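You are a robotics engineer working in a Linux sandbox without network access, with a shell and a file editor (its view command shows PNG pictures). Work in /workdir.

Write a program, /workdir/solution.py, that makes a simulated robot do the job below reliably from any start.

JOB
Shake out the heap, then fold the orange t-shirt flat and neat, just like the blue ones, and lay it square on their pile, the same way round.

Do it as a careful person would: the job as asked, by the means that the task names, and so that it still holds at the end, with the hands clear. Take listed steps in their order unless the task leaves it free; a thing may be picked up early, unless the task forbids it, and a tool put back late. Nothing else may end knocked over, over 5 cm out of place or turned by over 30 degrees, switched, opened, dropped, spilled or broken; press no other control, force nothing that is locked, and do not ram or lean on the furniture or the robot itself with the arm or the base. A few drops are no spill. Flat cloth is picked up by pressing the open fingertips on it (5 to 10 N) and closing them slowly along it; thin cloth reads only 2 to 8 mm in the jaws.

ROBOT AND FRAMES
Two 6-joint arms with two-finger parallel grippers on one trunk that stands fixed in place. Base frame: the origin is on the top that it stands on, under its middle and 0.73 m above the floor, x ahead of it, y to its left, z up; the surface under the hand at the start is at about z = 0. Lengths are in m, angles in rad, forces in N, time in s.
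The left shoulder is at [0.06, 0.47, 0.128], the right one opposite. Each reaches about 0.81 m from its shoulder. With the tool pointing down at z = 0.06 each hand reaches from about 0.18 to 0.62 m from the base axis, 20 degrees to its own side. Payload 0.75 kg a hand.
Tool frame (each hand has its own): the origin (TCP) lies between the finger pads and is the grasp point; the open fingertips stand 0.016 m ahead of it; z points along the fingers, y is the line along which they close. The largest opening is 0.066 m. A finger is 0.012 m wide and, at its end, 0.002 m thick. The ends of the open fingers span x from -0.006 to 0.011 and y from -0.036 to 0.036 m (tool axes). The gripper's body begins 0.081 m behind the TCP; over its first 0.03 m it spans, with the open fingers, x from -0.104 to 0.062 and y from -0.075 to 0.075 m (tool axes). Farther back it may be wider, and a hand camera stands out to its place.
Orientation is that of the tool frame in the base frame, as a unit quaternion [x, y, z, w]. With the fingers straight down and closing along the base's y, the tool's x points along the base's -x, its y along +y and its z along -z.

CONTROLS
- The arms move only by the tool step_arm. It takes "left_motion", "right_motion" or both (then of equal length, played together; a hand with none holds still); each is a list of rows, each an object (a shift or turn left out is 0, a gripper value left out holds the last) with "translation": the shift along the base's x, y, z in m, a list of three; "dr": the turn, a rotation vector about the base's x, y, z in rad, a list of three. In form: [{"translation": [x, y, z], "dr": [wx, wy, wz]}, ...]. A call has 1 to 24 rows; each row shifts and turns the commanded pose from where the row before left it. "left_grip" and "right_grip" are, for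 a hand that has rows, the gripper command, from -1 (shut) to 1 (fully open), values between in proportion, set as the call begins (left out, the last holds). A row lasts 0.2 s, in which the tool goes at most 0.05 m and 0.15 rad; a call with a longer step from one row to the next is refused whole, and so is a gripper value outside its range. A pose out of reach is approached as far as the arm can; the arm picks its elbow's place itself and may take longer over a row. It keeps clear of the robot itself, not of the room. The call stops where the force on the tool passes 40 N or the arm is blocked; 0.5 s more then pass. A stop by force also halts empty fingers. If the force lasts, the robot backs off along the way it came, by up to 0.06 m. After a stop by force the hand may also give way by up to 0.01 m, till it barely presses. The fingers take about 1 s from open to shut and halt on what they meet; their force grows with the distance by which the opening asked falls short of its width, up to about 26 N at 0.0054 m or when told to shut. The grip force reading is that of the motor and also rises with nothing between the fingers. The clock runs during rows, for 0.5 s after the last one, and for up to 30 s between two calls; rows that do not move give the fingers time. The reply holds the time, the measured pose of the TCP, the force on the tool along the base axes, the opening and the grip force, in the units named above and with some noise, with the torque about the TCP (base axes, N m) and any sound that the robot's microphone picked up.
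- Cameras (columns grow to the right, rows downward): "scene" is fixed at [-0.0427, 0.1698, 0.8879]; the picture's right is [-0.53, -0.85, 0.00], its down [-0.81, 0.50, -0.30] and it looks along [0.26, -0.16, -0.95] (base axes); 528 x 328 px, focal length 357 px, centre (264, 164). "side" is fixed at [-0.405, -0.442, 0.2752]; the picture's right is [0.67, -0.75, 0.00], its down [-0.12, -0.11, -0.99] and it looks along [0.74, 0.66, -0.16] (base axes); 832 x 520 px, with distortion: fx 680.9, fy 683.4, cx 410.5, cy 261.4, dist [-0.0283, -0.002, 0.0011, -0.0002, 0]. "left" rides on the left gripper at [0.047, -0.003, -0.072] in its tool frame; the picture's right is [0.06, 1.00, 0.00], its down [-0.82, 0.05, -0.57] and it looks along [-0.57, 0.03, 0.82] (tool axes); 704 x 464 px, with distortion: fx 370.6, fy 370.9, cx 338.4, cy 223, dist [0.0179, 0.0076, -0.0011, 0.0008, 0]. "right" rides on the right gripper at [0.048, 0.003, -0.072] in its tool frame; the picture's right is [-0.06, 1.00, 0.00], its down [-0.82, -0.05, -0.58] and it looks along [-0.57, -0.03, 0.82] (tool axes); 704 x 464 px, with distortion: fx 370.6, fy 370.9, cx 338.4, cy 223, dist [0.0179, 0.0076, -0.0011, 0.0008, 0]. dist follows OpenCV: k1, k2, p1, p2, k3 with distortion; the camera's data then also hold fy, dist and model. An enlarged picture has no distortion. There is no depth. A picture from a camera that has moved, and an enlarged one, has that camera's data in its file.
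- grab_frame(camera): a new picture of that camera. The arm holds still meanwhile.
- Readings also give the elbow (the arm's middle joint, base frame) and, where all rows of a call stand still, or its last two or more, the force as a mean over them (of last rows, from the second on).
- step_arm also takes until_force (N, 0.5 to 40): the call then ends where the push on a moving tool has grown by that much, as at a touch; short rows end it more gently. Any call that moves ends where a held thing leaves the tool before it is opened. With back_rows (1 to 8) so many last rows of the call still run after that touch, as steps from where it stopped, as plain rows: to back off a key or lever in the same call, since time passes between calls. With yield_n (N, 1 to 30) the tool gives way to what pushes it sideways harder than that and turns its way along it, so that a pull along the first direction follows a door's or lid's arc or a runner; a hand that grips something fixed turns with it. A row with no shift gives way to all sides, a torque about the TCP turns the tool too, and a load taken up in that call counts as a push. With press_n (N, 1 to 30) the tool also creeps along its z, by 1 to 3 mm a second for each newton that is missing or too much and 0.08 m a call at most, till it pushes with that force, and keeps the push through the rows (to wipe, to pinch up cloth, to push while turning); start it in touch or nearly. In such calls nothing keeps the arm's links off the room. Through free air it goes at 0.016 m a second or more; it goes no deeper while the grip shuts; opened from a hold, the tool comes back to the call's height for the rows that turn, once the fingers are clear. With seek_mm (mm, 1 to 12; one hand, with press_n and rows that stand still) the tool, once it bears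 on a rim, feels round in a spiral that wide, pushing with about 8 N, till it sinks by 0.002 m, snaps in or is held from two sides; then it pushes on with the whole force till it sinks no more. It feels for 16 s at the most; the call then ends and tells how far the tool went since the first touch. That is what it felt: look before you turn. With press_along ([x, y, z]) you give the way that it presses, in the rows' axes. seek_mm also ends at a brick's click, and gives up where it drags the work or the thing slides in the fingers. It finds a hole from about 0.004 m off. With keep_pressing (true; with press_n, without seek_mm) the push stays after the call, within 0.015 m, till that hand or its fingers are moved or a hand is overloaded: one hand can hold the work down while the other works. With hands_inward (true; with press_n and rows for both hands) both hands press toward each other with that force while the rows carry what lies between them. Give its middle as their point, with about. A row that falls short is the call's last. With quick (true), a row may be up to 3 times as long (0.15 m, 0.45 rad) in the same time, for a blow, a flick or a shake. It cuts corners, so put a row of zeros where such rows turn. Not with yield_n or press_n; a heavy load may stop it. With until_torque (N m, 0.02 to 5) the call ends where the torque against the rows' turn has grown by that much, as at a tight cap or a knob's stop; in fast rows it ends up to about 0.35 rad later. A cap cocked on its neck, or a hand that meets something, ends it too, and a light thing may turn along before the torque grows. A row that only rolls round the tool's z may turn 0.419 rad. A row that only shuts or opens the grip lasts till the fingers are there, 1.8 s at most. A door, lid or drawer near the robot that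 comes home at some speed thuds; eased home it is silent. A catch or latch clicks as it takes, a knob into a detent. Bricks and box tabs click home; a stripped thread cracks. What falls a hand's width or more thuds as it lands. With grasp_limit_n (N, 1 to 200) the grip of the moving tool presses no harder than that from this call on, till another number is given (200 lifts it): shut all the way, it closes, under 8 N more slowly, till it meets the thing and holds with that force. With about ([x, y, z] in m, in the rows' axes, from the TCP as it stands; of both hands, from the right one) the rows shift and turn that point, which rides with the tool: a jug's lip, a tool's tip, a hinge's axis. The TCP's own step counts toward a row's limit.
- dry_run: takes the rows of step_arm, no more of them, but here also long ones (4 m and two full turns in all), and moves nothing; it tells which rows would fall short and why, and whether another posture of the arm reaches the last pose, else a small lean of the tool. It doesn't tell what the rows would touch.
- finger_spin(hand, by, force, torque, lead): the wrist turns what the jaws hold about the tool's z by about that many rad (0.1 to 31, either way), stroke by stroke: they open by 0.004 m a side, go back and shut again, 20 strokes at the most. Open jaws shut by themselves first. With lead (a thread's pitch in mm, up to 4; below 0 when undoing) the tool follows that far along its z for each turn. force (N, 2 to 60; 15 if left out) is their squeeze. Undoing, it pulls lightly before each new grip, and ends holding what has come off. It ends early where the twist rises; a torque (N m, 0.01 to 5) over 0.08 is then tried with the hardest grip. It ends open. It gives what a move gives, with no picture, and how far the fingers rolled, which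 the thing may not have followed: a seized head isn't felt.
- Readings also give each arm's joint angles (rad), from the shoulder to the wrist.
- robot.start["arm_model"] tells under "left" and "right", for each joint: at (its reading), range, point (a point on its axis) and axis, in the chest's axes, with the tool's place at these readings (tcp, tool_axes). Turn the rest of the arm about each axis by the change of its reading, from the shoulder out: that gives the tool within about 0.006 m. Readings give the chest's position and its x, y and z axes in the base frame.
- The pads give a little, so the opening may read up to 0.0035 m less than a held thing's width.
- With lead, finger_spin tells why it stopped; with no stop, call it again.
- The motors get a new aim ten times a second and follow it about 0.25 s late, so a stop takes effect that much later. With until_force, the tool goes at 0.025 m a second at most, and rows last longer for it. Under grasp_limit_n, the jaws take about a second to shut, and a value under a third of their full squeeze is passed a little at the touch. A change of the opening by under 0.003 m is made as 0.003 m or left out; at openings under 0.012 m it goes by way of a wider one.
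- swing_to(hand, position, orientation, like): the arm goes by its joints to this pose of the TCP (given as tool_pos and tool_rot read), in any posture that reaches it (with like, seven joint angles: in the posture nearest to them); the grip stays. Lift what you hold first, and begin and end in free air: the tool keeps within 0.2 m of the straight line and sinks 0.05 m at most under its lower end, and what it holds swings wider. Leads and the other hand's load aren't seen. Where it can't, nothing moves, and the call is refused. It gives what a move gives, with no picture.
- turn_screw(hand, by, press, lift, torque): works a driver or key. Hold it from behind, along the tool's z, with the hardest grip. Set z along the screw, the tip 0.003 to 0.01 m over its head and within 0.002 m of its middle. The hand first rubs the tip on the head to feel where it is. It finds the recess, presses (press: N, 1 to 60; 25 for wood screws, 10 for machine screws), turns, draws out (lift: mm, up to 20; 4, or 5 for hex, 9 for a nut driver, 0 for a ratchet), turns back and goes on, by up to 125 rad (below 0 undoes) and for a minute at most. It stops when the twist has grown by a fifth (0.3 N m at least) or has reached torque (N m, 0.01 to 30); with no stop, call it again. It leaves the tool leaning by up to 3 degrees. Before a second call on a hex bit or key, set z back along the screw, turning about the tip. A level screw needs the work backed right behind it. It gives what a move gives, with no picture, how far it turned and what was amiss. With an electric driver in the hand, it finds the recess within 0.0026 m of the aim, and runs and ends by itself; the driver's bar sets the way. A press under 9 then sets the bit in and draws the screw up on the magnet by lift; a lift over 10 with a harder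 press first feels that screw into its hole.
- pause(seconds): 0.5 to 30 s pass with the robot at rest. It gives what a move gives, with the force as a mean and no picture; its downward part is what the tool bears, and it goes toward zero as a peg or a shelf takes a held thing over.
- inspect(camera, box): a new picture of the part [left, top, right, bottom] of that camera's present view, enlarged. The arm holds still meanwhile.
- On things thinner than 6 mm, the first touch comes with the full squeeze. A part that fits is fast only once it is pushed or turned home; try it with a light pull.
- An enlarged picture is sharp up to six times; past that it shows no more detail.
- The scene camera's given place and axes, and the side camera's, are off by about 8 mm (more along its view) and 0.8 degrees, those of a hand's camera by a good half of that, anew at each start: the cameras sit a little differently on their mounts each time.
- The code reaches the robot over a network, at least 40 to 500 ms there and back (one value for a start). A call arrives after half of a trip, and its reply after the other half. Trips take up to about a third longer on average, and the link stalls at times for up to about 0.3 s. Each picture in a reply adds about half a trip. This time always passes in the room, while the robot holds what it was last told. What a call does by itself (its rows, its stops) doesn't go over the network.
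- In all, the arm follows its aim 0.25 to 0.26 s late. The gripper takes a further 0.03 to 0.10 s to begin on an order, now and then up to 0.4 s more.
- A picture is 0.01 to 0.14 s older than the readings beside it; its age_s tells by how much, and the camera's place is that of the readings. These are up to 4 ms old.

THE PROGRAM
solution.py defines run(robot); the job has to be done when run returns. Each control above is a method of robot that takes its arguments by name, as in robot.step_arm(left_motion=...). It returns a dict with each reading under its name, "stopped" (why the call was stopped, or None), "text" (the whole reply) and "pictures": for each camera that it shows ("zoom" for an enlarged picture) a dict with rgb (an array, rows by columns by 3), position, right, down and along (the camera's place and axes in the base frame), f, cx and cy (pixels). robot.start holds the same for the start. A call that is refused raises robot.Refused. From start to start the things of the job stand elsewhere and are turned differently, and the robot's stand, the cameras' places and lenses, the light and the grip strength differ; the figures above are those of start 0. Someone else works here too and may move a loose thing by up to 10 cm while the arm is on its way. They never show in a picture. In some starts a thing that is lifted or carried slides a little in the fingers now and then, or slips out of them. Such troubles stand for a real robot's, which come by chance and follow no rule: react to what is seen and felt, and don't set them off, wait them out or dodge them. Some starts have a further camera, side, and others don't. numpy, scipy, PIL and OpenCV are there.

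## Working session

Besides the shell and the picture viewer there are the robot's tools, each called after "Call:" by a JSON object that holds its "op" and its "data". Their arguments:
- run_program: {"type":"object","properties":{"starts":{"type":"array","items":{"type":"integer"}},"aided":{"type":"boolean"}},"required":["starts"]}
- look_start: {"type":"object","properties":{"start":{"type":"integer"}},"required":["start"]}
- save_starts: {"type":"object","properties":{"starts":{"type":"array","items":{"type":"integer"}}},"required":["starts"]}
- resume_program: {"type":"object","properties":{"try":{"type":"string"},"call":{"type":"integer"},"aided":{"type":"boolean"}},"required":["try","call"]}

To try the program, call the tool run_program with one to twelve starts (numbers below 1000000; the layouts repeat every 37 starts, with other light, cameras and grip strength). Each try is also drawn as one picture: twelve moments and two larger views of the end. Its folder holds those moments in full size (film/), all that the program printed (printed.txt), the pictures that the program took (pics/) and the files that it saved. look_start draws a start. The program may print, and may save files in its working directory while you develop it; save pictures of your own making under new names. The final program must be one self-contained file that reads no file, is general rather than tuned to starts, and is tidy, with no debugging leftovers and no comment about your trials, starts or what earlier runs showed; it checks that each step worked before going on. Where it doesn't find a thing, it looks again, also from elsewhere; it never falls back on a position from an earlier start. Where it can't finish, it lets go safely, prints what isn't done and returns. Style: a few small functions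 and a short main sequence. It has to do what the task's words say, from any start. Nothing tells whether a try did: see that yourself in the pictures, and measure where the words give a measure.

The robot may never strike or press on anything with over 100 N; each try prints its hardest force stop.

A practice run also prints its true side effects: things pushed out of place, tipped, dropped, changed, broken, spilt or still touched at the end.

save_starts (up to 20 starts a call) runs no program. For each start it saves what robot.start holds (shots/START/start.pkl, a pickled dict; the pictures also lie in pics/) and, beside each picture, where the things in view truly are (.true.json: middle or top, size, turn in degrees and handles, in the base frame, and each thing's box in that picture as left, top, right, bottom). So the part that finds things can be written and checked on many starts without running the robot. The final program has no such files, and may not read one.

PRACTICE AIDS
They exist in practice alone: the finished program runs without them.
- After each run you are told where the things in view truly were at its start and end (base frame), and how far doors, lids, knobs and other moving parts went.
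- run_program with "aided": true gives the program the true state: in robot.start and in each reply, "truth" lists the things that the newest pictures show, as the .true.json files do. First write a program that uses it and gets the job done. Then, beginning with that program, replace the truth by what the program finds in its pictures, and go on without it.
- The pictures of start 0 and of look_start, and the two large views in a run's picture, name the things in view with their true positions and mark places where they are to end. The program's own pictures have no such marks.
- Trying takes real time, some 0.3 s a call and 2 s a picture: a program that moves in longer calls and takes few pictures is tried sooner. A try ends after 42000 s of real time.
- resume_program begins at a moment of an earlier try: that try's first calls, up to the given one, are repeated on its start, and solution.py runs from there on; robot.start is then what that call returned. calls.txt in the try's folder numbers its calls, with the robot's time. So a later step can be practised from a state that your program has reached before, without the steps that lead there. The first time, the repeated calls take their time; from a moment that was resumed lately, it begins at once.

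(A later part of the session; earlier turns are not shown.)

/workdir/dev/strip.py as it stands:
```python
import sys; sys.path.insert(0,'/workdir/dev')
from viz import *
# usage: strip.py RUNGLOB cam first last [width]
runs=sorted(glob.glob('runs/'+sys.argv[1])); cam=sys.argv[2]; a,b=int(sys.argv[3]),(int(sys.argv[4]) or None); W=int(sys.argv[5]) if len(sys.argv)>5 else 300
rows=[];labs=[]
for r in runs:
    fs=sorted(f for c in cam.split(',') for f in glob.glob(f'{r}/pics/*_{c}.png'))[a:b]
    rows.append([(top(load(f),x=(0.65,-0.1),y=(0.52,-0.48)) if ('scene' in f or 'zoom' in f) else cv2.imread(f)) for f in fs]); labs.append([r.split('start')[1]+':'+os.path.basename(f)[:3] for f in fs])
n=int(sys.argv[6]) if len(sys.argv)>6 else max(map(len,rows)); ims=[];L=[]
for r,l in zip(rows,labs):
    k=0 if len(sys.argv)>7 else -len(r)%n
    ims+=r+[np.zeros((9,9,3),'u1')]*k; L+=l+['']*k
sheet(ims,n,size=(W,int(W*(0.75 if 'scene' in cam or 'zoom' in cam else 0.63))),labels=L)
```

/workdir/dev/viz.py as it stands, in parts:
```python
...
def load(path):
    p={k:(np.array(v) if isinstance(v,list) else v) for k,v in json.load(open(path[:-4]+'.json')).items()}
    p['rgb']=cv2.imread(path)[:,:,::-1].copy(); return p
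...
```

View /workdir/pics/m0.png

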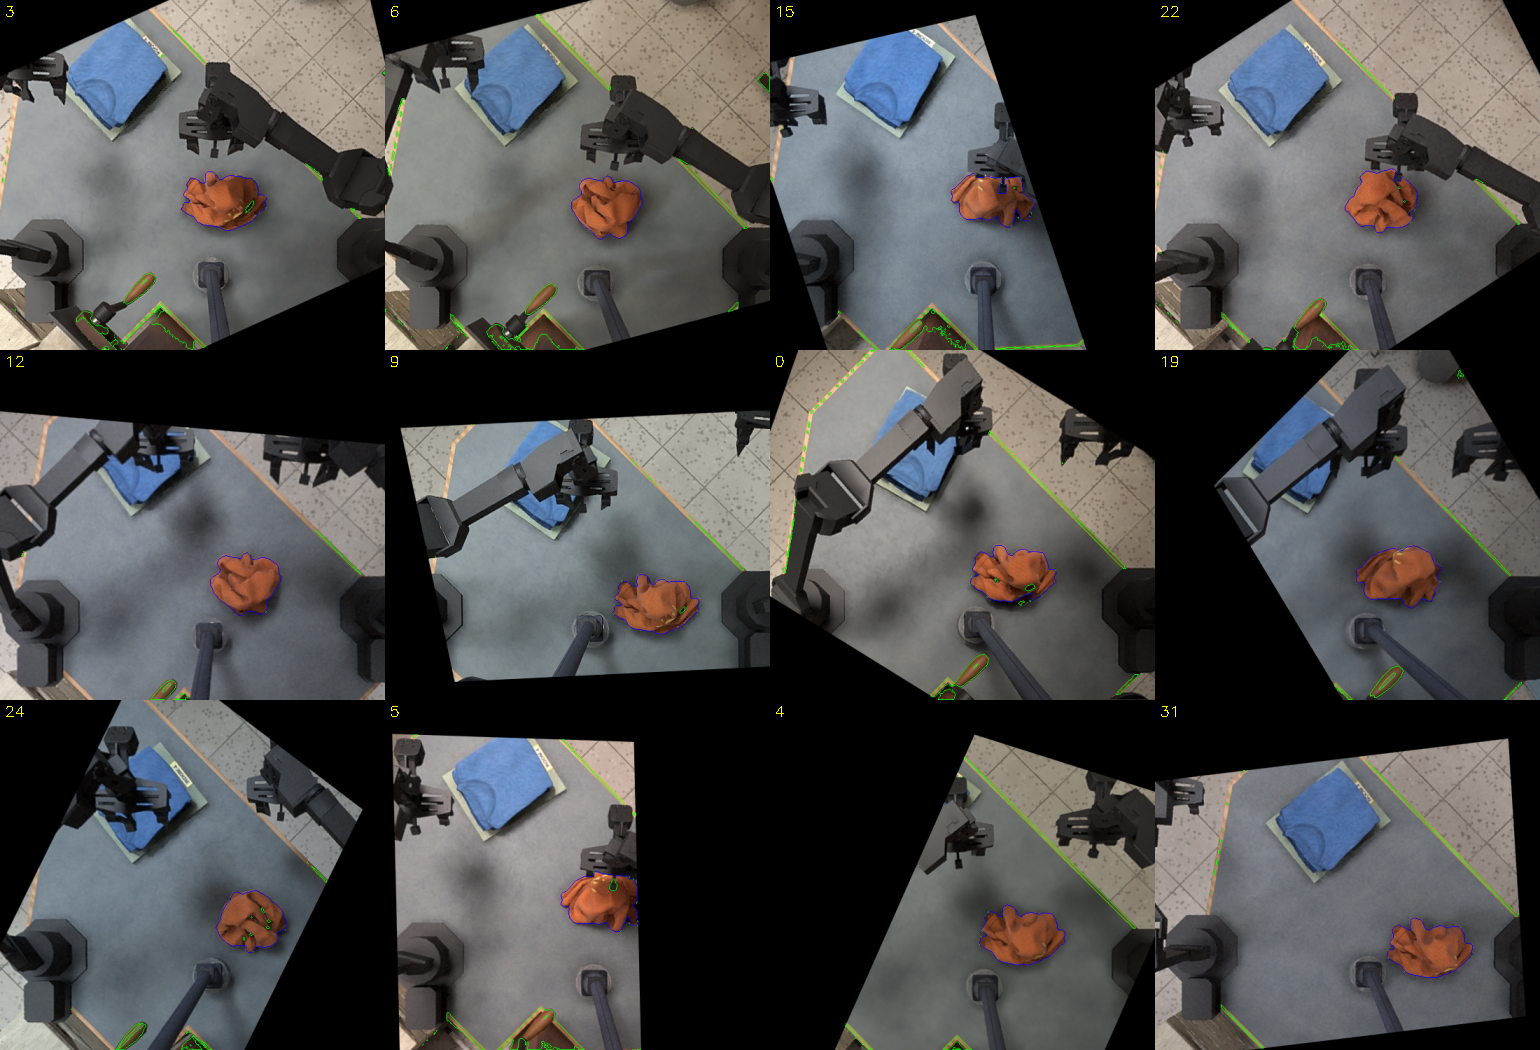

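Call:
{"op": "run_program", "data": {"starts": [3,6,15,22,12,9,0,19,24,5,4,31], "aided": true}}

```text
start 3: the program ran to its end; ended at 66 s after 44 calls; force stops 0; side effects: none; picture: runs/007_start3/film.png
truly, at the start (base frame, m): orange t-shirt middle [0.208, -0.038, 0.036], its own corners (two of the hem, then the upper outer ends) [[0.257, -0.096, 0.002], [0.188, -0.05, 0.002], [0.271, 0.049, 0.001], [0.192, -0.134, 0.001]], the middle of its top edge [0.184, 0.07, 0.001], 17% lying open; folded blue t-shirt middle [0.555, 0.255, 0.043], turned 45.0 degrees; folded blue t-shirt middle [0.555, 0.267, 0.022], turned 43.0 degrees; guest laundry board middle [0.561, 0.256, 0.007], turned 44.0 degrees
truly, at the end (base frame, m): orange t-shirt middle [0.178, 0.201, 0.016], its own corners (two of the hem, then the upper outer ends) [[0.208, -0.027, 0.002], [0.306, 0.205, 0.002], [0.215, 0.287, 0.003], [0.104, 0.171, 0.001]], the middle of its top edge [0.097, 0.341, 0.011], 34% lying open; folded blue t-shirt middle [0.555, 0.255, 0.043], turned 45.0 degrees; folded blue t-shirt middle [0.555, 0.267, 0.022], turned 43.0 degrees; guest laundry board middle [0.561, 0.256, 0.007], turned 44.0 degrees
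truly, parts that move: airer winch crank turns from 0 (shut) to 1440 (open) degrees: 0 at the start, 0 to 0 on the way, 0 at the end

start 6: the program ran to its end; ended at 71 s after 44 calls; force stops 0; side effects: none; picture: runs/007_start6/film.png
truly, at the start (base frame, m): orange t-shirt middle [0.215, -0.026, 0.036], its own corners (two of the hem, then the upper outer ends) [[0.132, -0.009, 0.004], [0.213, 0.061, 0.001], [0.27, -0.013, 0.009], [0.229, -0.051, 0.001]], the middle of its top edge [0.261, -0.056, 0.015], 15% lying open; folded blue t-shirt middle [0.557, 0.228, 0.043], turned 43.0 degrees; folded blue t-shirt middle [0.558, 0.242, 0.022], turned 40.0 degrees; guest laundry board middle [0.563, 0.229, 0.007], turned 42.0 degrees
truly, at the end (base frame, m): orange t-shirt middle [0.225, 0.108, 0.016], its own corners (two of the hem, then the upper outer ends) [[0.111, 0.178, 0.002], [0.164, 0.288, 0.002], [0.191, -0.056, 0.001], [0.24, 0.193, 0.001]], the middle of its top edge [0.301, -0.025, 0.002], 30% lying open; folded blue t-shirt middle [0.557, 0.228, 0.043], turned 43.0 degrees; folded blue t-shirt middle [0.558, 0.242, 0.022], turned 40.0 degrees; guest laundry board middle [0.563, 0.229, 0.007], turned 42.0 degrees
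truly, parts that move: airer winch crank turns from 0 (shut) to 1440 (open) degrees: 0 at the start, 0 to 0 on the way, 0 at the end

start 15: the program ran to its end; ended at 56 s after 44 calls; force stops 0; side effects: none; picture: runs/007_start15/film.png
truly, at the start (base frame, m): orange t-shirt middle [0.23, -0.033, 0.036], its own corners (two of the hem, then the upper outer ends) [[0.182, 0.025, 0.002], [0.25, -0.021, 0.002], [0.167, -0.12, 0.001], [0.247, 0.064, 0.001]], the middle of its top edge [0.254, -0.141, 0.001], 18% lying open; folded blue t-shirt middle [0.564, 0.241, 0.043], turned 56.0 degrees; folded blue t-shirt middle [0.553, 0.25, 0.022], turned 54.0 degrees; guest laundry board middle [0.569, 0.244, 0.007], turned 55.0 degrees
truly, at the end (base frame, m): orange t-shirt middle [0.243, -0.065, 0.03], its own corners (two of the hem, then the upper outer ends) [[0.286, -0.166, 0.002], [0.322, -0.161, 0.002], [0.351, -0.06, 0.001], [0.155, -0.094, 0.001]], the middle of its top edge [0.291, -0.028, 0.002], 17% lying open; folded blue t-shirt middle [0.564, 0.241, 0.043], turned 56.0 degrees; folded blue t-shirt middle [0.553, 0.25, 0.022], turned 54.0 degrees; guest laundry board middle [0.569, 0.244, 0.007], turned 55.0 degrees; airer winch crank middle [-0.084, 0.197, 0.426], turned to 0.0 degrees (shut 0.0, open 1440.0)
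truly, parts that move: airer winch crank turns from 0 (shut) to 1440 (open) degrees: 0 at the start, 0 to 0 on the way, 0 at the end

start 22: the program ran to its end; ended at 69 s after 44 calls; force stops 0; side effects: none; picture: runs/007_start22/film.png
truly, at the start (base frame, m): orange t-shirt middle [0.224, -0.044, 0.036], its own corners (two of the hem, then the upper outer ends) [[0.306, -0.062, 0.004], [0.225, -0.132, 0.001], [0.169, -0.058, 0.009], [0.21, -0.02, 0.001]], the middle of its top edge [0.177, -0.015, 0.015], 15% lying open; folded blue t-shirt middle [0.549, 0.246, 0.043], turned 44.0 degrees; folded blue t-shirt middle [0.549, 0.259, 0.022], turned 41.0 degrees; guest laundry board middle [0.555, 0.247, 0.007], turned 42.0 degrees
truly, at the end (base frame, m): orange t-shirt middle [0.19, 0.103, 0.019], its own corners (two of the hem, then the upper outer ends) [[0.283, -0.101, 0.002], [0.316, -0.115, 0.027], [0.062, 0.159, 0.001], [0.156, 0.186, 0.001]], the middle of its top edge [0.116, 0.271, 0.012], 26% lying open; folded blue t-shirt middle [0.549, 0.246, 0.043], turned 44.0 degrees; folded blue t-shirt middle [0.549, 0.259, 0.022], turned 41.0 degrees; guest laundry board middle [0.555, 0.247, 0.007], turned 42.0 degrees
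truly, parts that move: airer winch crank turns from 0 (shut) to 1440 (open) degrees: 0 at the start, 0 to 0 on the way, 0 at the end

start 12: the program ran to its end; ended at 69 s after 44 calls; force stops 0; side effects: gl tee is still touched; picture: runs/007_start12/film.png
truly, at the start (base frame, m): orange t-shirt middle [0.144, -0.097, 0.036], its own corners (two of the hem, then the upper outer ends) [[0.061, -0.08, 0.004], [0.142, -0.009, 0.001], [0.199, -0.084, 0.009], [0.158, -0.121, 0.001]], the middle of its top edge [0.191, -0.126, 0.015], 15% lying open; folded blue t-shirt middle [0.503, 0.169, 0.043], turned 37.0 degrees; folded blue t-shirt middle [0.508, 0.186, 0.022], turned 35.0 degrees; guest laundry board middle [0.509, 0.17, 0.007], turned 36.0 degrees
truly, at the end (base frame, m): orange t-shirt middle [0.132, 0.289, 0.03], its own corners (two of the hem, then the upper outer ends) [[0.17, 0.378, 0.002], [0.201, 0.321, 0.046], [0.127, 0.3, 0.001], [0.065, 0.306, 0.001]], the middle of its top edge [0.191, 0.271, 0.002], 15% lying open; folded blue t-shirt middle [0.503, 0.169, 0.043], turned 37.0 degrees; folded blue t-shirt middle [0.508, 0.186, 0.022], turned 35.0 degrees; guest laundry board middle [0.509, 0.17, 0.007], turned 36.0 degrees
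truly, parts that move: airer winch crank turns from 0 (shut) to 1440 (open) degrees: 0 at the start, 0 to 0 on the way, 0 at the end

start 9: the program ran to its end; ended at 66 s after 44 calls; force stops 0; side effects: gl tee is still touched; picture: runs/007_start9/film.png
truly, at the start (base frame, m): orange t-shirt middle [0.067, -0.179, 0.036], its own corners (two of the hem, then the upper outer ends) [[0.115, -0.238, 0.002], [0.047, -0.191, 0.002], [0.13, -0.093, 0.001], [0.05, -0.276, 0.001]], the middle of its top edge [0.043, -0.071, 0.001], 17% lying open; folded blue t-shirt middle [0.425, 0.111, 0.043], turned 56.0 degrees; folded blue t-shirt middle [0.415, 0.119, 0.022], turned 53.0 degrees; guest laundry board middle [0.431, 0.113, 0.007], turned 55.0 degrees
truly, at the end (base frame, m): orange t-shirt middle [0.08, -0.301, 0.035], its own corners (two of the hem, then the upper outer ends) [[0.037, -0.36, 0.108], [0.057, -0.359, 0.001], [0.1, -0.33, 0.001], [0.005, -0.35, 0.047]], the middle of its top edge [0.045, -0.259, 0.002], 14% lying open; folded blue t-shirt middle [0.425, 0.111, 0.043], turned 56.0 degrees; folded blue t-shirt middle [0.415, 0.119, 0.022], turned 53.0 degrees; guest laundry board middle [0.431, 0.113, 0.007], turned 55.0 degrees
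truly, parts that move: airer winch crank turns from 0 (shut) to 1440 (open) degrees: 0 at the start, 0 to 0 on the way, 0 at the end

start 0: the program ran to its end; ended at 80 s after 44 calls; force stops 0; side effects: gl tee is still touched; picture: runs/007_start0/film.png
truly, at the start (base frame, m): orange t-shirt middle [0.138, -0.108, 0.036], its own corners (two of the hem, then the upper outer ends) [[0.186, -0.167, 0.002], [0.117, -0.121, 0.002], [0.201, -0.022, 0.001], [0.121, -0.205, 0.001]], the middle of its top edge [0.114, -0.001, 0.001], 17% lying open; folded blue t-shirt middle [0.492, 0.158, 0.043], turned 62.0 degrees; folded blue t-shirt middle [0.481, 0.166, 0.022], turned 59.0 degrees; guest laundry board middle [0.498, 0.161, 0.007], turned 60.0 degrees
truly, at the end (base frame, m): orange t-shirt middle [0.192, 0.207, 0.017], its own corners (two of the hem, then the upper outer ends) [[0.331, 0.004, 0.002], [0.242, 0.008, 0.002], [0.211, 0.304, 0.006], [0.099, 0.204, 0.001]], the middle of its top edge [0.151, 0.387, 0.04], 32% lying open; folded blue t-shirt middle [0.493, 0.158, 0.043], turned 62.0 degrees; folded blue t-shirt middle [0.481, 0.166, 0.022], turned 59.0 degrees; guest laundry board middle [0.498, 0.161, 0.007], turned 60.0 degrees
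truly, parts that move: airer winch crank turns from 0 (shut) to 1440 (open) degrees: 0 at the start, 0 to 0 on the way, 0 at the end

start 19: the program ran to its end; ended at 72 s after 44 calls; force stops 0; side effects: none; picture: runs/007_start19/film.png
truly, at the start (base frame, m): orange t-shirt middle [0.159, -0.104, 0.036], its own corners (two of the hem, then the upper outer ends) [[0.111, -0.045, 0.002], [0.18, -0.092, 0.002], [0.096, -0.19, 0.001], [0.176, -0.007, 0.001]], the middle of its top edge [0.183, -0.212, 0.001], 18% lying open; folded blue t-shirt middle [0.506, 0.177, 0.043], turned 60.0 degrees; folded blue t-shirt middle [0.495, 0.185, 0.022], turned 57.0 degrees; guest laundry board middle [0.511, 0.18, 0.007], turned 58.0 degrees
truly, at the end (base frame, m): orange t-shirt middle [0.333, -0.132, 0.003], its own corners (two of the hem, then the upper outer ends) [[0.246, -0.245, 0.002], [0.353, -0.341, -0.115], [0.411, -0.051, 0.009], [0.146, 0.059, 0.005]], the middle of its top edge [0.429, 0.04, 0.004], 52% lying open; folded blue t-shirt middle [0.506, 0.177, 0.043], turned 60.0 degrees; folded blue t-shirt middle [0.495, 0.185, 0.022], turned 57.0 degrees; guest laundry board middle [0.511, 0.18, 0.007], turned 58.0 degrees
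truly, parts that move: airer winch crank turns from 0 (shut) to 1440 (open) degrees: 0 at the start, 0 to 0 on the way, 0 at the end

start 24: the program ran to its end; ended at 68 s after 40 calls; force stops 2, the hardest at 41 N; side effects: gl tee is still touched; picture: runs/007_start24/film.png
truly, at the start (base frame, m): orange t-shirt middle [0.153, -0.115, 0.036], its own corners (two of the hem, then the upper outer ends) [[0.236, -0.133, 0.004], [0.155, -0.203, 0.001], [0.098, -0.129, 0.009], [0.139, -0.091, 0.001]], the middle of its top edge [0.106, -0.086, 0.015], 15% lying open; folded blue t-shirt middle [0.488, 0.189, 0.043], turned 40.0 degrees; folded blue t-shirt middle [0.491, 0.204, 0.022], turned 37.0 degrees; guest laundry board middle [0.493, 0.19, 0.007], turned 38.0 degrees
truly, at the end (base frame, m): orange t-shirt middle [0.379, -0.072, 0.03], its own corners (two of the hem, then the upper outer ends) [[0.271, -0.134, 0.002], [0.27, -0.137, 0.027], [0.314, -0.129, 0.045], [0.251, -0.064, 0.001]], the middle of its top edge [0.353, -0.034, 0.005], 23% lying open; folded blue t-shirt middle [0.488, 0.189, 0.043], turned 40.0 degrees; guest laundry board middle [0.493, 0.19, 0.007], turned 38.0 degrees; folded blue t-shirt middle [0.491, 0.204, 0.022], turned 37.0 degrees
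truly, parts that move: airer winch crank turns from 0 (shut) to 1440 (open) degrees: 0 at the start, 0 to 0 on the way, 0 at the end

start 5: the program ran to its end; ended at 67 s after 44 calls; force stops 0; side effects: none; picture: runs/007_start5/film.png
truly, at the start (base frame, m): orange t-shirt middle [0.23, -0.033, 0.036], its own corners (two of the hem, then the upper outer ends) [[0.182, 0.025, 0.002], [0.25, -0.021, 0.002], [0.167, -0.12, 0.001], [0.247, 0.064, 0.001]], the middle of its top edge [0.254, -0.141, 0.001], 18% lying open; folded blue t-shirt middle [0.555, 0.254, 0.043], turned 34.0 degrees; folded blue t-shirt middle [0.56, 0.27, 0.022], turned 32.0 degrees; guest laundry board middle [0.561, 0.254, 0.007], turned 33.0 degrees
truly, at the end (base frame, m): orange t-shirt middle [0.314, 0.007, 0.034], its own corners (two of the hem, then the upper outer ends) [[0.238, -0.071, 0.002], [0.356, -0.111, 0.002], [0.274, -0.054, 0.001], [0.304, 0.01, 0.001]], the middle of its top edge [0.375, 0.024, 0.004], 15% lying open; folded blue t-shirt middle [0.555, 0.254, 0.043], turned 34.0 degrees; folded blue t-shirt middle [0.56, 0.27, 0.022], turned 32.0 degrees; guest laundry board middle [0.561, 0.254, 0.007], turned 33.0 degrees
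truly, parts that move: airer winch crank turns from 0 (shut) to 1440 (open) degrees: 0 at the start, 0 to 0 on the way, 0 at the end

start 4: the program ran to its end; ended at 74 s after 44 calls; force stops 0; side effects: none; picture: runs/007_start4/film.png
truly, at the start (base frame, m): orange t-shirt middle [0.138, -0.108, 0.036], its own corners (two of the hem, then the upper outer ends) [[0.186, -0.167, 0.002], [0.117, -0.121, 0.002], [0.201, -0.022, 0.001], [0.121, -0.205, 0.001]], the middle of its top edge [0.114, -0.001, 0.001], 17% lying open; folded blue t-shirt middle [0.507, 0.178, 0.043], turned 52.0 degrees; folded blue t-shirt middle [0.498, 0.188, 0.022], turned 50.0 degrees; guest laundry board middle [0.513, 0.18, 0.007], turned 51.0 degrees
truly, at the end (base frame, m): orange t-shirt middle [0.277, -0.109, 0.004], its own corners (two of the hem, then the upper outer ends) [[0.255, -0.376, -0.049], [0.029, -0.235, 0.002], [0.177, 0.094, 0.004], [0.376, -0.062, 0.012]], the middle of its top edge [0.399, 0.059, 0.002], 81% lying open; folded blue t-shirt middle [0.507, 0.178, 0.043], turned 52.0 degrees; folded blue t-shirt middle [0.498, 0.188, 0.022], turned 50.0 degrees; guest laundry board middle [0.513, 0.18, 0.007], turned 51.0 degrees
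truly, parts that move: airer winch crank turns from 0 (shut) to 1440 (open) degrees: 0 at the start, 0 to 0 on the way, 0 at the end

start 31: the program ran to its end; ended at 66 s after 45 calls; force stops 0; side effects: none; picture: runs/007_start31/film.png
truly, at the start (base frame, m): orange t-shirt middle [0.067, -0.179, 0.036], its own corners (two of the hem, then the upper outer ends) [[0.115, -0.238, 0.002], [0.047, -0.191, 0.002], [0.13, -0.093, 0.001], [0.05, -0.276, 0.001]], the middle of its top edge [0.043, -0.071, 0.001], 17% lying open; folded blue t-shirt middle [0.422, 0.11, 0.043], turned 41.0 degrees; folded blue t-shirt middle [0.424, 0.125, 0.022], turned 38.0 degrees; guest laundry board middle [0.427, 0.111, 0.007], turned 40.0 degrees
truly, at the end (base frame, m): orange t-shirt middle [0.232, -0.158, 0.017], its own corners (two of the hem, then the upper outer ends) [[0.123, -0.358, 0.002], [0.179, -0.393, 0.002], [0.299, -0.12, 0.001], [0.218, -0.06, 0.001]], the middle of its top edge [0.249, 0.035, 0.002], 28% lying open; folded blue t-shirt middle [0.422, 0.11, 0.043], turned 41.0 degrees; folded blue t-shirt middle [0.424, 0.125, 0.022], turned 38.0 degrees; guest laundry board middle [0.427, 0.111, 0.007], turned 40.0 degrees
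truly, parts that move: mailer front wall turns from 90 (shut) to 0 (open) degrees: -0 at the start, -0 to -0 on the way, -0 at the end; mailer left front ear turns from 90 (shut) to 0 (open) degrees: -0 at the start, -0 to -0 on the way, -0 at the end; mailer right front ear turns from 90 (shut) to 0 (open) degrees: -0 at the start, -0 to -0 on the way, -0 at the end; airer winch crank turns from 0 (shut) to 1440 (open) degrees: 0 at the start, 0 to 0 on the way, 0 at the end
```

```bash
cd /workdir && cut -c1-230 runs/007_start3/log.txt | grep -v TRUTH; ls runs/007_start3/pics | grep png | tr '\n' ' '; for s in runs/007*; do echo $s $(grep -o 'w=[0-9]*' $s/log.txt | tail -1) $(grep site $s/log.txt | sed 's/np.float64//g'); done; python3 dev/strip.py '007*' scene 3 0 230 12 pack
```

```text
1 step_arm left=11 right=11 left_grip=-1.0 right_grip=-1.0 w=3 t=2.8 L[0.3042, 0.5187, 0.257] F[8.1, 1.1, 3.4] g=0.0 R[0.2991, -0.5175, 0.2633] F[-6.2, 0.9, -7.5] g=0.0
2 grab_frame camera=scene w=3
3 step_arm left=14 right=14 w=7 t=6.6 L[0.1512, 0.2426, 0.1739] F[-5.6, 6.4, -2.5] g=0.0 R[0.1511, -0.1047, 0.1802] F[-7.2, -9.8, -1.7] g=0.0
4 inspect camera=scene box=[142, 113, 274, 195] w=8
5 inspect camera=scene box=[285, 177, 417, 259] w=8
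6 step_arm left=4 right=4 w=10 t=8.5 L[0.3261, 0.2014, 0.1738] F[-9.9, 7.0, -1.9] g=0.0 R[0.2959, -0.1041, 0.1732] F[-13.3, -11.8, -3.6] g=0.0
7 inspect camera=scene box=[190, 56, 322, 138] w=10
8 inspect camera=scene box=[307, 118, 439, 200] w=11
9 step_arm left=10 right=10 left_grip=0.52 right_grip=0.52 w=14 t=11.6 L[0.2819, 0.3768, 0.2368] F[7.1, -2.5, 4.4] g=0.0501 R[0.2811, -0.3758, 0.2386] F[7.5, 3.3, 5.9] g=0.0496
site (np.float64(0.04076384109659601), array([0.26 , 0.104]), np.float64(0.3490658503988659))
10 grab_frame camera=scene w=16
heap [ 0.2260171  -0.03815115]
11 step_arm right=8 right_grip=0.21 quick=True w=33 t=14.8 R[0.2298, -0.0414, 0.0679] F[1.0, 3.3, 3.8] g=0.0396
12 step_arm right=3 right_grip=-1.0 w=63 t=16.0 R[0.2273, -0.0419, 0.065] F[0.6, 0.3, 2.4] g=0.0045
13 step_arm right=14 left=14 left_grip=0.52 quick=True w=155 t=19.5 L[0.2818, 0.3775, 0.2371] F[8.1, -2.9, 4.4] g=0.0501 R[0.2067, -0.2016, 0.1053] F[5.2, 9.4, -0.2] g=0.0039
14 grab_frame camera=scene w=162
tip [ 0.13819355 -0.00148387] [ 0.14300406 -0.01882916]
15 step_arm left=9 left_grip=0.36 quick=True w=259 t=22.2 L[0.1415, -0.0177, 0.0299] F[1.3, -0.9, 3.9] g=0.0451
16 step_arm left=6 press_n=5 w=336 t=24.1 L[0.1415, -0.0194, 0.0188] F[1.3, -5.6, 14.4] g=0.0451
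17 step_arm left=1 left_grip=-1.0 press_n=5 w=550 t=29.7 L[0.1391, -0.0188, 0.0185] F[-1.1, 0.3, 8.1] g=0.0044
18 step_arm right=2 right_grip=0.52 w=594 t=30.8 R[0.2072, -0.2039, 0.1549] F[0.4, 0.6, -6.3] g=0.0504
19 step_arm left=20 right=20 right_grip=0.52 quick=True w=712 t=35.4 L[0.209, 0.2731, 0.303] F[5.0, -6.5, 4.1] g=0.0026 R[0.2804, -0.3821, 0.2345] F[-0.2, 0.2, -6.3] g=0.0504
20 grab_frame camera=scene w=715
tip [0.218      0.00940741] [0.21192184 0.02635013]
21 step_arm right=9 right_grip=0.36 quick=True w=763 t=38.1 R[0.2129, 0.0254, 0.0355] F[1.9, 4.0, 3.3] g=0.0454
22 step_arm right=6 press_n=5 w=804 t=40.0 R[0.2127, 0.0263, 0.0171] F[1.1, 3.3, 4.3] g=0.0454
23 step_arm right=1 right_grip=-1.0 press_n=5 w=856 t=42.0 R[0.212, 0.0278, 0.0158] F[2.0, 6.9, 13.5] g=0.0014
24 step_arm left=7 right=7 quick=True w=893 t=43.9 L[0.1811, 0.3178, 0.4051] F[-3.2, 1.4, -9.4] g=0.0026 R[0.3228, -0.0976, 0.3411] F[-0.7, 0.9, -5.3] g=0.0014 !! left hand out of reach, approached as far as the arm can: row 6 (ro
25 step_arm left=9 right=9 quick=True w=906 t=44.8 L[0.1827, 0.3196, 0.4068] F[-3.1, 1.5, -8.0] g=0.0026 R[0.3553, -0.1045, 0.3986] F[-2.1, -1.8, -6.2] g=0.0014 !! left hand out of reach, approached as far as the arm can: row 1 (r
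26 grab_frame camera=side w=910
27 step_arm left=18 right=18 w=989 t=49.2 L[0.3395, 0.3819, 0.065] F[-7.4, 1.4, 0.4] g=0.0025 R[0.4969, -0.0683, 0.081] F[-14.4, -11.9, -1.3] g=0.0014
28 grab_frame camera=side w=995
29 grab_frame camera=scene w=1001
held [[0.48, 0.38, 0.02, 0.36], [0.05, 0.26, 0.48, 0.26]]
shoulder [0.166 0.128] [0.18056198 0.13159844]
30 step_arm left=2 left_grip=0.52 w=1033 t=51.3 L[0.3416, 0.3831, 0.1189] F[1.1, -0.7, -6.6] g=0.05
31 grab_frame camera=scene w=1036
32 step_arm left=7 left_grip=0.21 quick=True w=1076 t=53.6 L[0.1878, 0.1261, 0.0298] F[1.1, -1.5, 4.0] g=0.04
33 step_arm left=6 press_n=5 w=1117 t=55.5 L[0.1883, 0.125, 0.0202] F[0.5, 0.4, 12.0] g=0.04
34 step_arm left=1 left_grip=-1.0 press_n=5 w=1158 t=56.9 L[0.1858, 0.1246, 0.0201] F[-2.7, 2.5, 8.9] g=0.0031
35 step_arm left=8 right=8 quick=True w=1207 t=59.2 L[0.1983, 0.2823, 0.4951] F[-2.7, 2.5, -12.5] g=0.003 R[0.33, -0.0758, 0.48] F[-1.0, -3.2, -8.9] g=0.0014
36 step_arm left=8 right=8 quick=True w=1230 t=60.5 L[0.1834, 0.2843, 0.4893] F[0.8, 0.5, 3.6] g=0.003 R[0.3003, -0.0931, 0.4715] F[4.2, 3.9, 0.1] g=0.0014 !! left hand out of reach, approached as far as the arm can: row 3 (row 3:
37 grab_frame camera=side w=1234
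38 step_arm left=18 right=18 w=1250 t=61.7 L[0.1759, 0.2787, 0.4827] F[-2.4, 0.8, -5.3] g=0.003 R[0.2799, -0.1031, 0.4687] F[6.7, 10.2, 12.0] g=0.0014 !! left hand out of reach, approached as far as the arm can: row 1 (row 1: join
39 grab_frame camera=side w=1253
40 grab_frame camera=scene w=1257
41 step_arm left=2 right=2 left_grip=0.52 right_grip=0.52 w=1283 t=63.6 L[0.1756, 0.2788, 0.4826] F[-0.5, -0.5, 0.9] g=0.0502 R[0.2741, -0.1108, 0.5069] F[-4.6, -11.5, -19.0] g=0.0502 !! left hand out of reach, approached as far a
42 step_arm left=6 right=6 quick=True w=1290 t=65.5 L[0.2795, 0.3829, 0.2337] F[-0.4, -0.1, 4.1] g=0.0502 R[0.2713, -0.3832, 0.2323] F[7.9, 4.2, 5.6] g=0.0502
43 grab_frame camera=scene w=1291
44 inspect camera=scene box=[149, 70, 413, 234] w=1291
000_left.png 000_right.png 000_scene.png 000_side.png 002_scene.png 004_zoom.png 005_zoom.png 008_zoom.png 009_zoom.png 011_scene.png 016_scene.png 024_scene.png 031_side.png 034_side.png 035_scene.png 037_scene.png 044_side.png 046_side.png 047_scene.png 050_scene.png 051_zoom.png runs/007_start0 w=1507 site ((0.0043112063997625535), array([0.188, 0.144]), (0.3490658503988659))
runs/007_start12 w=1396 site ((0.016424192922552736), array([0.196, 0.112]), (0.3490658503988659))
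runs/007_start15 w=1145 site ((0.027782460808002268), array([0.22, 0.12]), (0.3490658503988659))
runs/007_start19 w=1478 site ((0.006521599312732513), array([ 0.212, -0.088]), (-0.6108652381980153))
runs/007_start22 w=1392 site ((0.05002675701568713), array([0.236, 0.104]), (0.4363323129985824))
runs/007_start24 w=1317 site ((0.016998861413623806), array([0.212, 0.096]), (0.4363323129985824))
runs/007_start3 w=1291 site ((0.04076384109659601), array([0.26 , 0.104]), (0.3490658503988659))
runs/007_start31 w=1251 site ((-0.019153397226553955), array([ 0.164, -0.152]), (-0.3490658503988659))
runs/007_start4 w=1373 site ((0.0129169076929487), array([ 0.212, -0.096]), (-0.6108652381980153))
runs/007_start5 w=1299 site ((0.00506742038361231), array([0.244, 0.16 ]), (0.4363323129985824))
runs/007_start6 w=1289 site ((0.04656204599954372), array([0.236, 0.112]), (0.4363323129985824))
runs/007_start9 w=1499 site ((-0.014630735876476288), array([ 0.172, -0.136]), (-0.5235987755982988))
```

```bash
cd /workdir && grep -h '!!' runs/007*/log.txt | sed 's/F\[[^]]*\]//g; s/quick=True//; s/w=[0-9]*//' | cut -c1-400 | head -20; python3 -c "
import pickle;s=pickle.load(open('shots/3/start.pkl','rb'));import pprint;pprint.pprint(s['arm_model']['left'],width=200)"; python3 dev/strip.py '007*' scene 2 0 250 12 pack
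```

```text
24 step_arm left=7 right=7   t=46.3 L[0.1295, 0.3451, 0.3893]  g=0.0022 R[0.2481, -0.074, 0.3484]  g=0.0034 !! left hand out of reach, approached as far as the arm can: row 6 (row 6: joint 5 at its end (1 is at the shoulder); short by 0.018 m and 0.017 rad)
25 step_arm left=9 right=9   t=47.4 L[0.1299, 0.3459, 0.3902]  g=0.0022 R[0.2812, -0.0741, 0.4032]  g=0.0034 !! left hand out of reach, approached as far as the arm can: row 1 (row 1: joint 5 at its end (1 is at the shoulder); short by 0.04 m and 0.227 rad)
35 step_arm left=8 right=8   t=69.7 L[0.1263, 0.3106, 0.4656]  g=0.0037 R[0.26, -0.0379, 0.4732]  g=0.0034 !! left hand out of reach, approached as far as the arm can: row 8 (row 8: joint 5 at its end (1 is at the shoulder); short by 0.035 m and 0.017 rad)
36 step_arm left=9 right=9   t=71.4 L[0.1592, 0.3368, 0.5043]  g=0.0037 R[0.2671, -0.0384, 0.494]  g=0.0034 !! left hand out of reach, approached as far as the arm can: row 3 (row 3: joint 5 at its end (1 is at the shoulder); short by 0.024 m and 0.192 rad)
38 step_arm left=22 right=22  t=73.3 L[0.1497, 0.3294, 0.4987]  g=0.0037 R[0.2524, -0.0421, 0.487]  g=0.0034 !! left hand out of reach, approached as far as the arm can: row 1 (row 1: joint 5 at its end (1 is at the shoulder); short by 0.012 m and 0.07 rad)
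41 step_arm left=2 right=2 left_grip=0.52 right_grip=0.52  t=76.1 L[0.1493, 0.3303, 0.4985]  g=0.0496 R[0.2474, -0.0538, 0.5309]  g=0.0496 !! left hand out of reach, approached as far as the arm can: row 1 (row 1: joint 5 at its end (1 is at the shoulder); short by 0.028 m and 0.0 rad)
24 step_arm left=7 right=7   t=47.0 L[0.1332, 0.3219, 0.3968]  g=0.0031 R[0.2597, -0.0935, 0.3535]  g=0.0029 !! left hand out of reach, approached as far as the arm can: row 6 (row 6: joint 5 at its end (1 is at the shoulder); short by 0.015 m and 0.017 rad)
25 step_arm left=9 right=9   t=47.9 L[0.1344, 0.3242, 0.3986]  g=0.0031 R[0.294, -0.0991, 0.3996]  g=0.0029 !! left hand out of reach, approached as far as the arm can: row 1 (row 1: joint 5 at its end (1 is at the shoulder); short by 0.035 m and 0.175 rad)
35 step_arm left=7 right=7   t=62.3 L[0.1383, 0.2972, 0.4849]  g=0.0024 R[0.2631, -0.0795, 0.4808]  g=0.0 !! left hand out of reach, approached as far as the arm can: row 7 (row 7: joint 5 at its end (1 is at the shoulder); short by 0.006 m and 0.017 rad)
36 step_arm left=8 right=8   t=63.3 L[0.1554, 0.3109, 0.5091]  g=0.0024 R[0.2785, -0.0719, 0.4895]  g=0.0 !! left hand out of reach, approached as far as the arm can: row 2 (row 2: joint 5 at its end (1 is at the shoulder); short by 0.015 m and 0.105 rad)
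38 step_arm left=21 right=21  t=64.4 L[0.1415, 0.3017, 0.5017]  g=0.0024 R[0.2612, -0.0747, 0.4782]  g=0.0 !! left hand out of reach, approached as far as the arm can: row 1 (row 1: joint 5 at its end (1 is at the shoulder); short by 0.009 m and 0.052 rad)
41 step_arm left=2 right=2 left_grip=0.52 right_grip=0.52  t=66.3 L[0.1402, 0.301, 0.5011]  g=0.0497 R[0.2564, -0.0822, 0.5181]  g=0.0504 !! left hand out of reach, approached as far as the arm can: row 1 (row 1: joint 5 at its end (1 is at the shoulder); short by 0.028 m and 0.0 rad)
24 step_arm left=7 right=7   t=36.3 L[0.1566, 0.327, 0.3973]  g=0.003 R[0.2841, -0.0813, 0.3474]  g=0.0037 !! left hand out of reach, approached as far as the arm can: row 6 (row 6: joint 5 at its end (1 is at the shoulder); short by 0.011 m and 0.0 rad)
25 step_arm left=9 right=9   t=37.1 L[0.1572, 0.3275, 0.3992]  g=0.003 R[0.3158, -0.0865, 0.3976]  g=0.0037 !! left hand out of reach, approached as far as the arm can: row 1 (row 1: joint 5 at its end (1 is at the shoulder); short by 0.035 m and 0.157 rad)
35 step_arm left=8 right=8   t=50.6 L[0.1572, 0.3063, 0.4883]  g=0.0 R[0.2996, -0.0682, 0.4741]  g=0.0037 !! left hand out of reach, approached as far as the arm can: row 8 (row 8: joint 5 at its end (1 is at the shoulder); short by 0.006 m and 0.0 rad)
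36 step_arm left=8 right=8   t=51.8 L[0.1661, 0.309, 0.4927]  g=0.0 R[0.2609, -0.0772, 0.4704]  g=0.0037 !! left hand out of reach, approached as far as the arm can: row 3 (row 3: joint 5 at its end (1 is at the shoulder); short by 0.043 m and 0.279 rad)
38 step_arm left=20 right=20  t=52.6 L[0.1594, 0.303, 0.4868]  g=0.0 R[0.2423, -0.0847, 0.4695]  g=0.0037 !! left hand out of reach, approached as far as the arm can: row 1 (row 1: joint 5 at its end (1 is at the shoulder); short by 0.018 m and 0.087 rad)
41 step_arm left=2 right=2 left_grip=0.52 right_grip=0.52  t=54.1 L[0.1594, 0.3029, 0.4863]  g=0.0499 R[0.2364, -0.0937, 0.5095]  g=0.0501 !! left hand out of reach, approached as far as the arm can: row 1 (row 1: joint 5 at its end (1 is at the shoulder); short by 0.03 m and 0.0 rad)
24 step_arm left=8 right=8   t=42.9 L[0.3388, 0.1144, 0.4176]  g=0.0029 R[0.0839, -0.2696, 0.4024]  g=0.0046 !! right hand out of reach, approached as far as the arm can: row 8 (row 8: joint 5 at its end (1 is at the shoulder); short by 0.026 m and 0.017 rad)
25 step_arm left=8 right=8   t=43.7 L[0.3841, 0.0833, 0.4481]  g=0.0029 R[0.0837, -0.2707, 0.404]  g=0.0046 !! right hand out of reach, approached as far as the arm can: row 1 (row 1: joint 5 at its end (1 is at the shoulder); short by 0.078 m and 0.314 rad)
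{'at': [0.31294, -0.03368, 0.0, 1.627, -0.00087, 1.55998, 0.31119],
 'axis': [[0.0, 0.0, -1.0], [0.3079, 0.9514, 0.0], [0.0, 0.0, 0.0], [0.3079, 0.9514, 0.0], [-0.9512, 0.3078, 0.0225], [0.3079, 0.9514, 0.0008], [0.0109, -0.0044, 0.9999]],
 'point': [[0.06, 0.47, -0.048], [0.06, 0.47, 0.0], [0.06, 0.47, 0.0], [0.107, 0.4548, 0.3019], [0.2972, 0.3932, 0.2974], [0.3924, 0.3625, 0.2951], [0.3912, 0.3629, 0.1904]],
 'range': [[-3.05433, 3.05433], [-1.81514, 1.22173], [0.0, 0.0], [0.03491, 3.10669], [-3.05433, 3.05433], [-1.8326, 2.19911], [-3.05433, 3.05433]],
 'slides': [False, False, False, False, False, False, False],
 'tcp': [0.3902, 0.3633, 0.0954],
 'tool_axes': [[-0.9999, 0.0009, 0.0102], [0.001, 1.0, 0.0044], [-0.0101, 0.0044, -0.9999]]}
```

```bash
cd /workdir && python3 dev/strip.py '007*' scene 2 7 200 10
```

```text
(no output)
```

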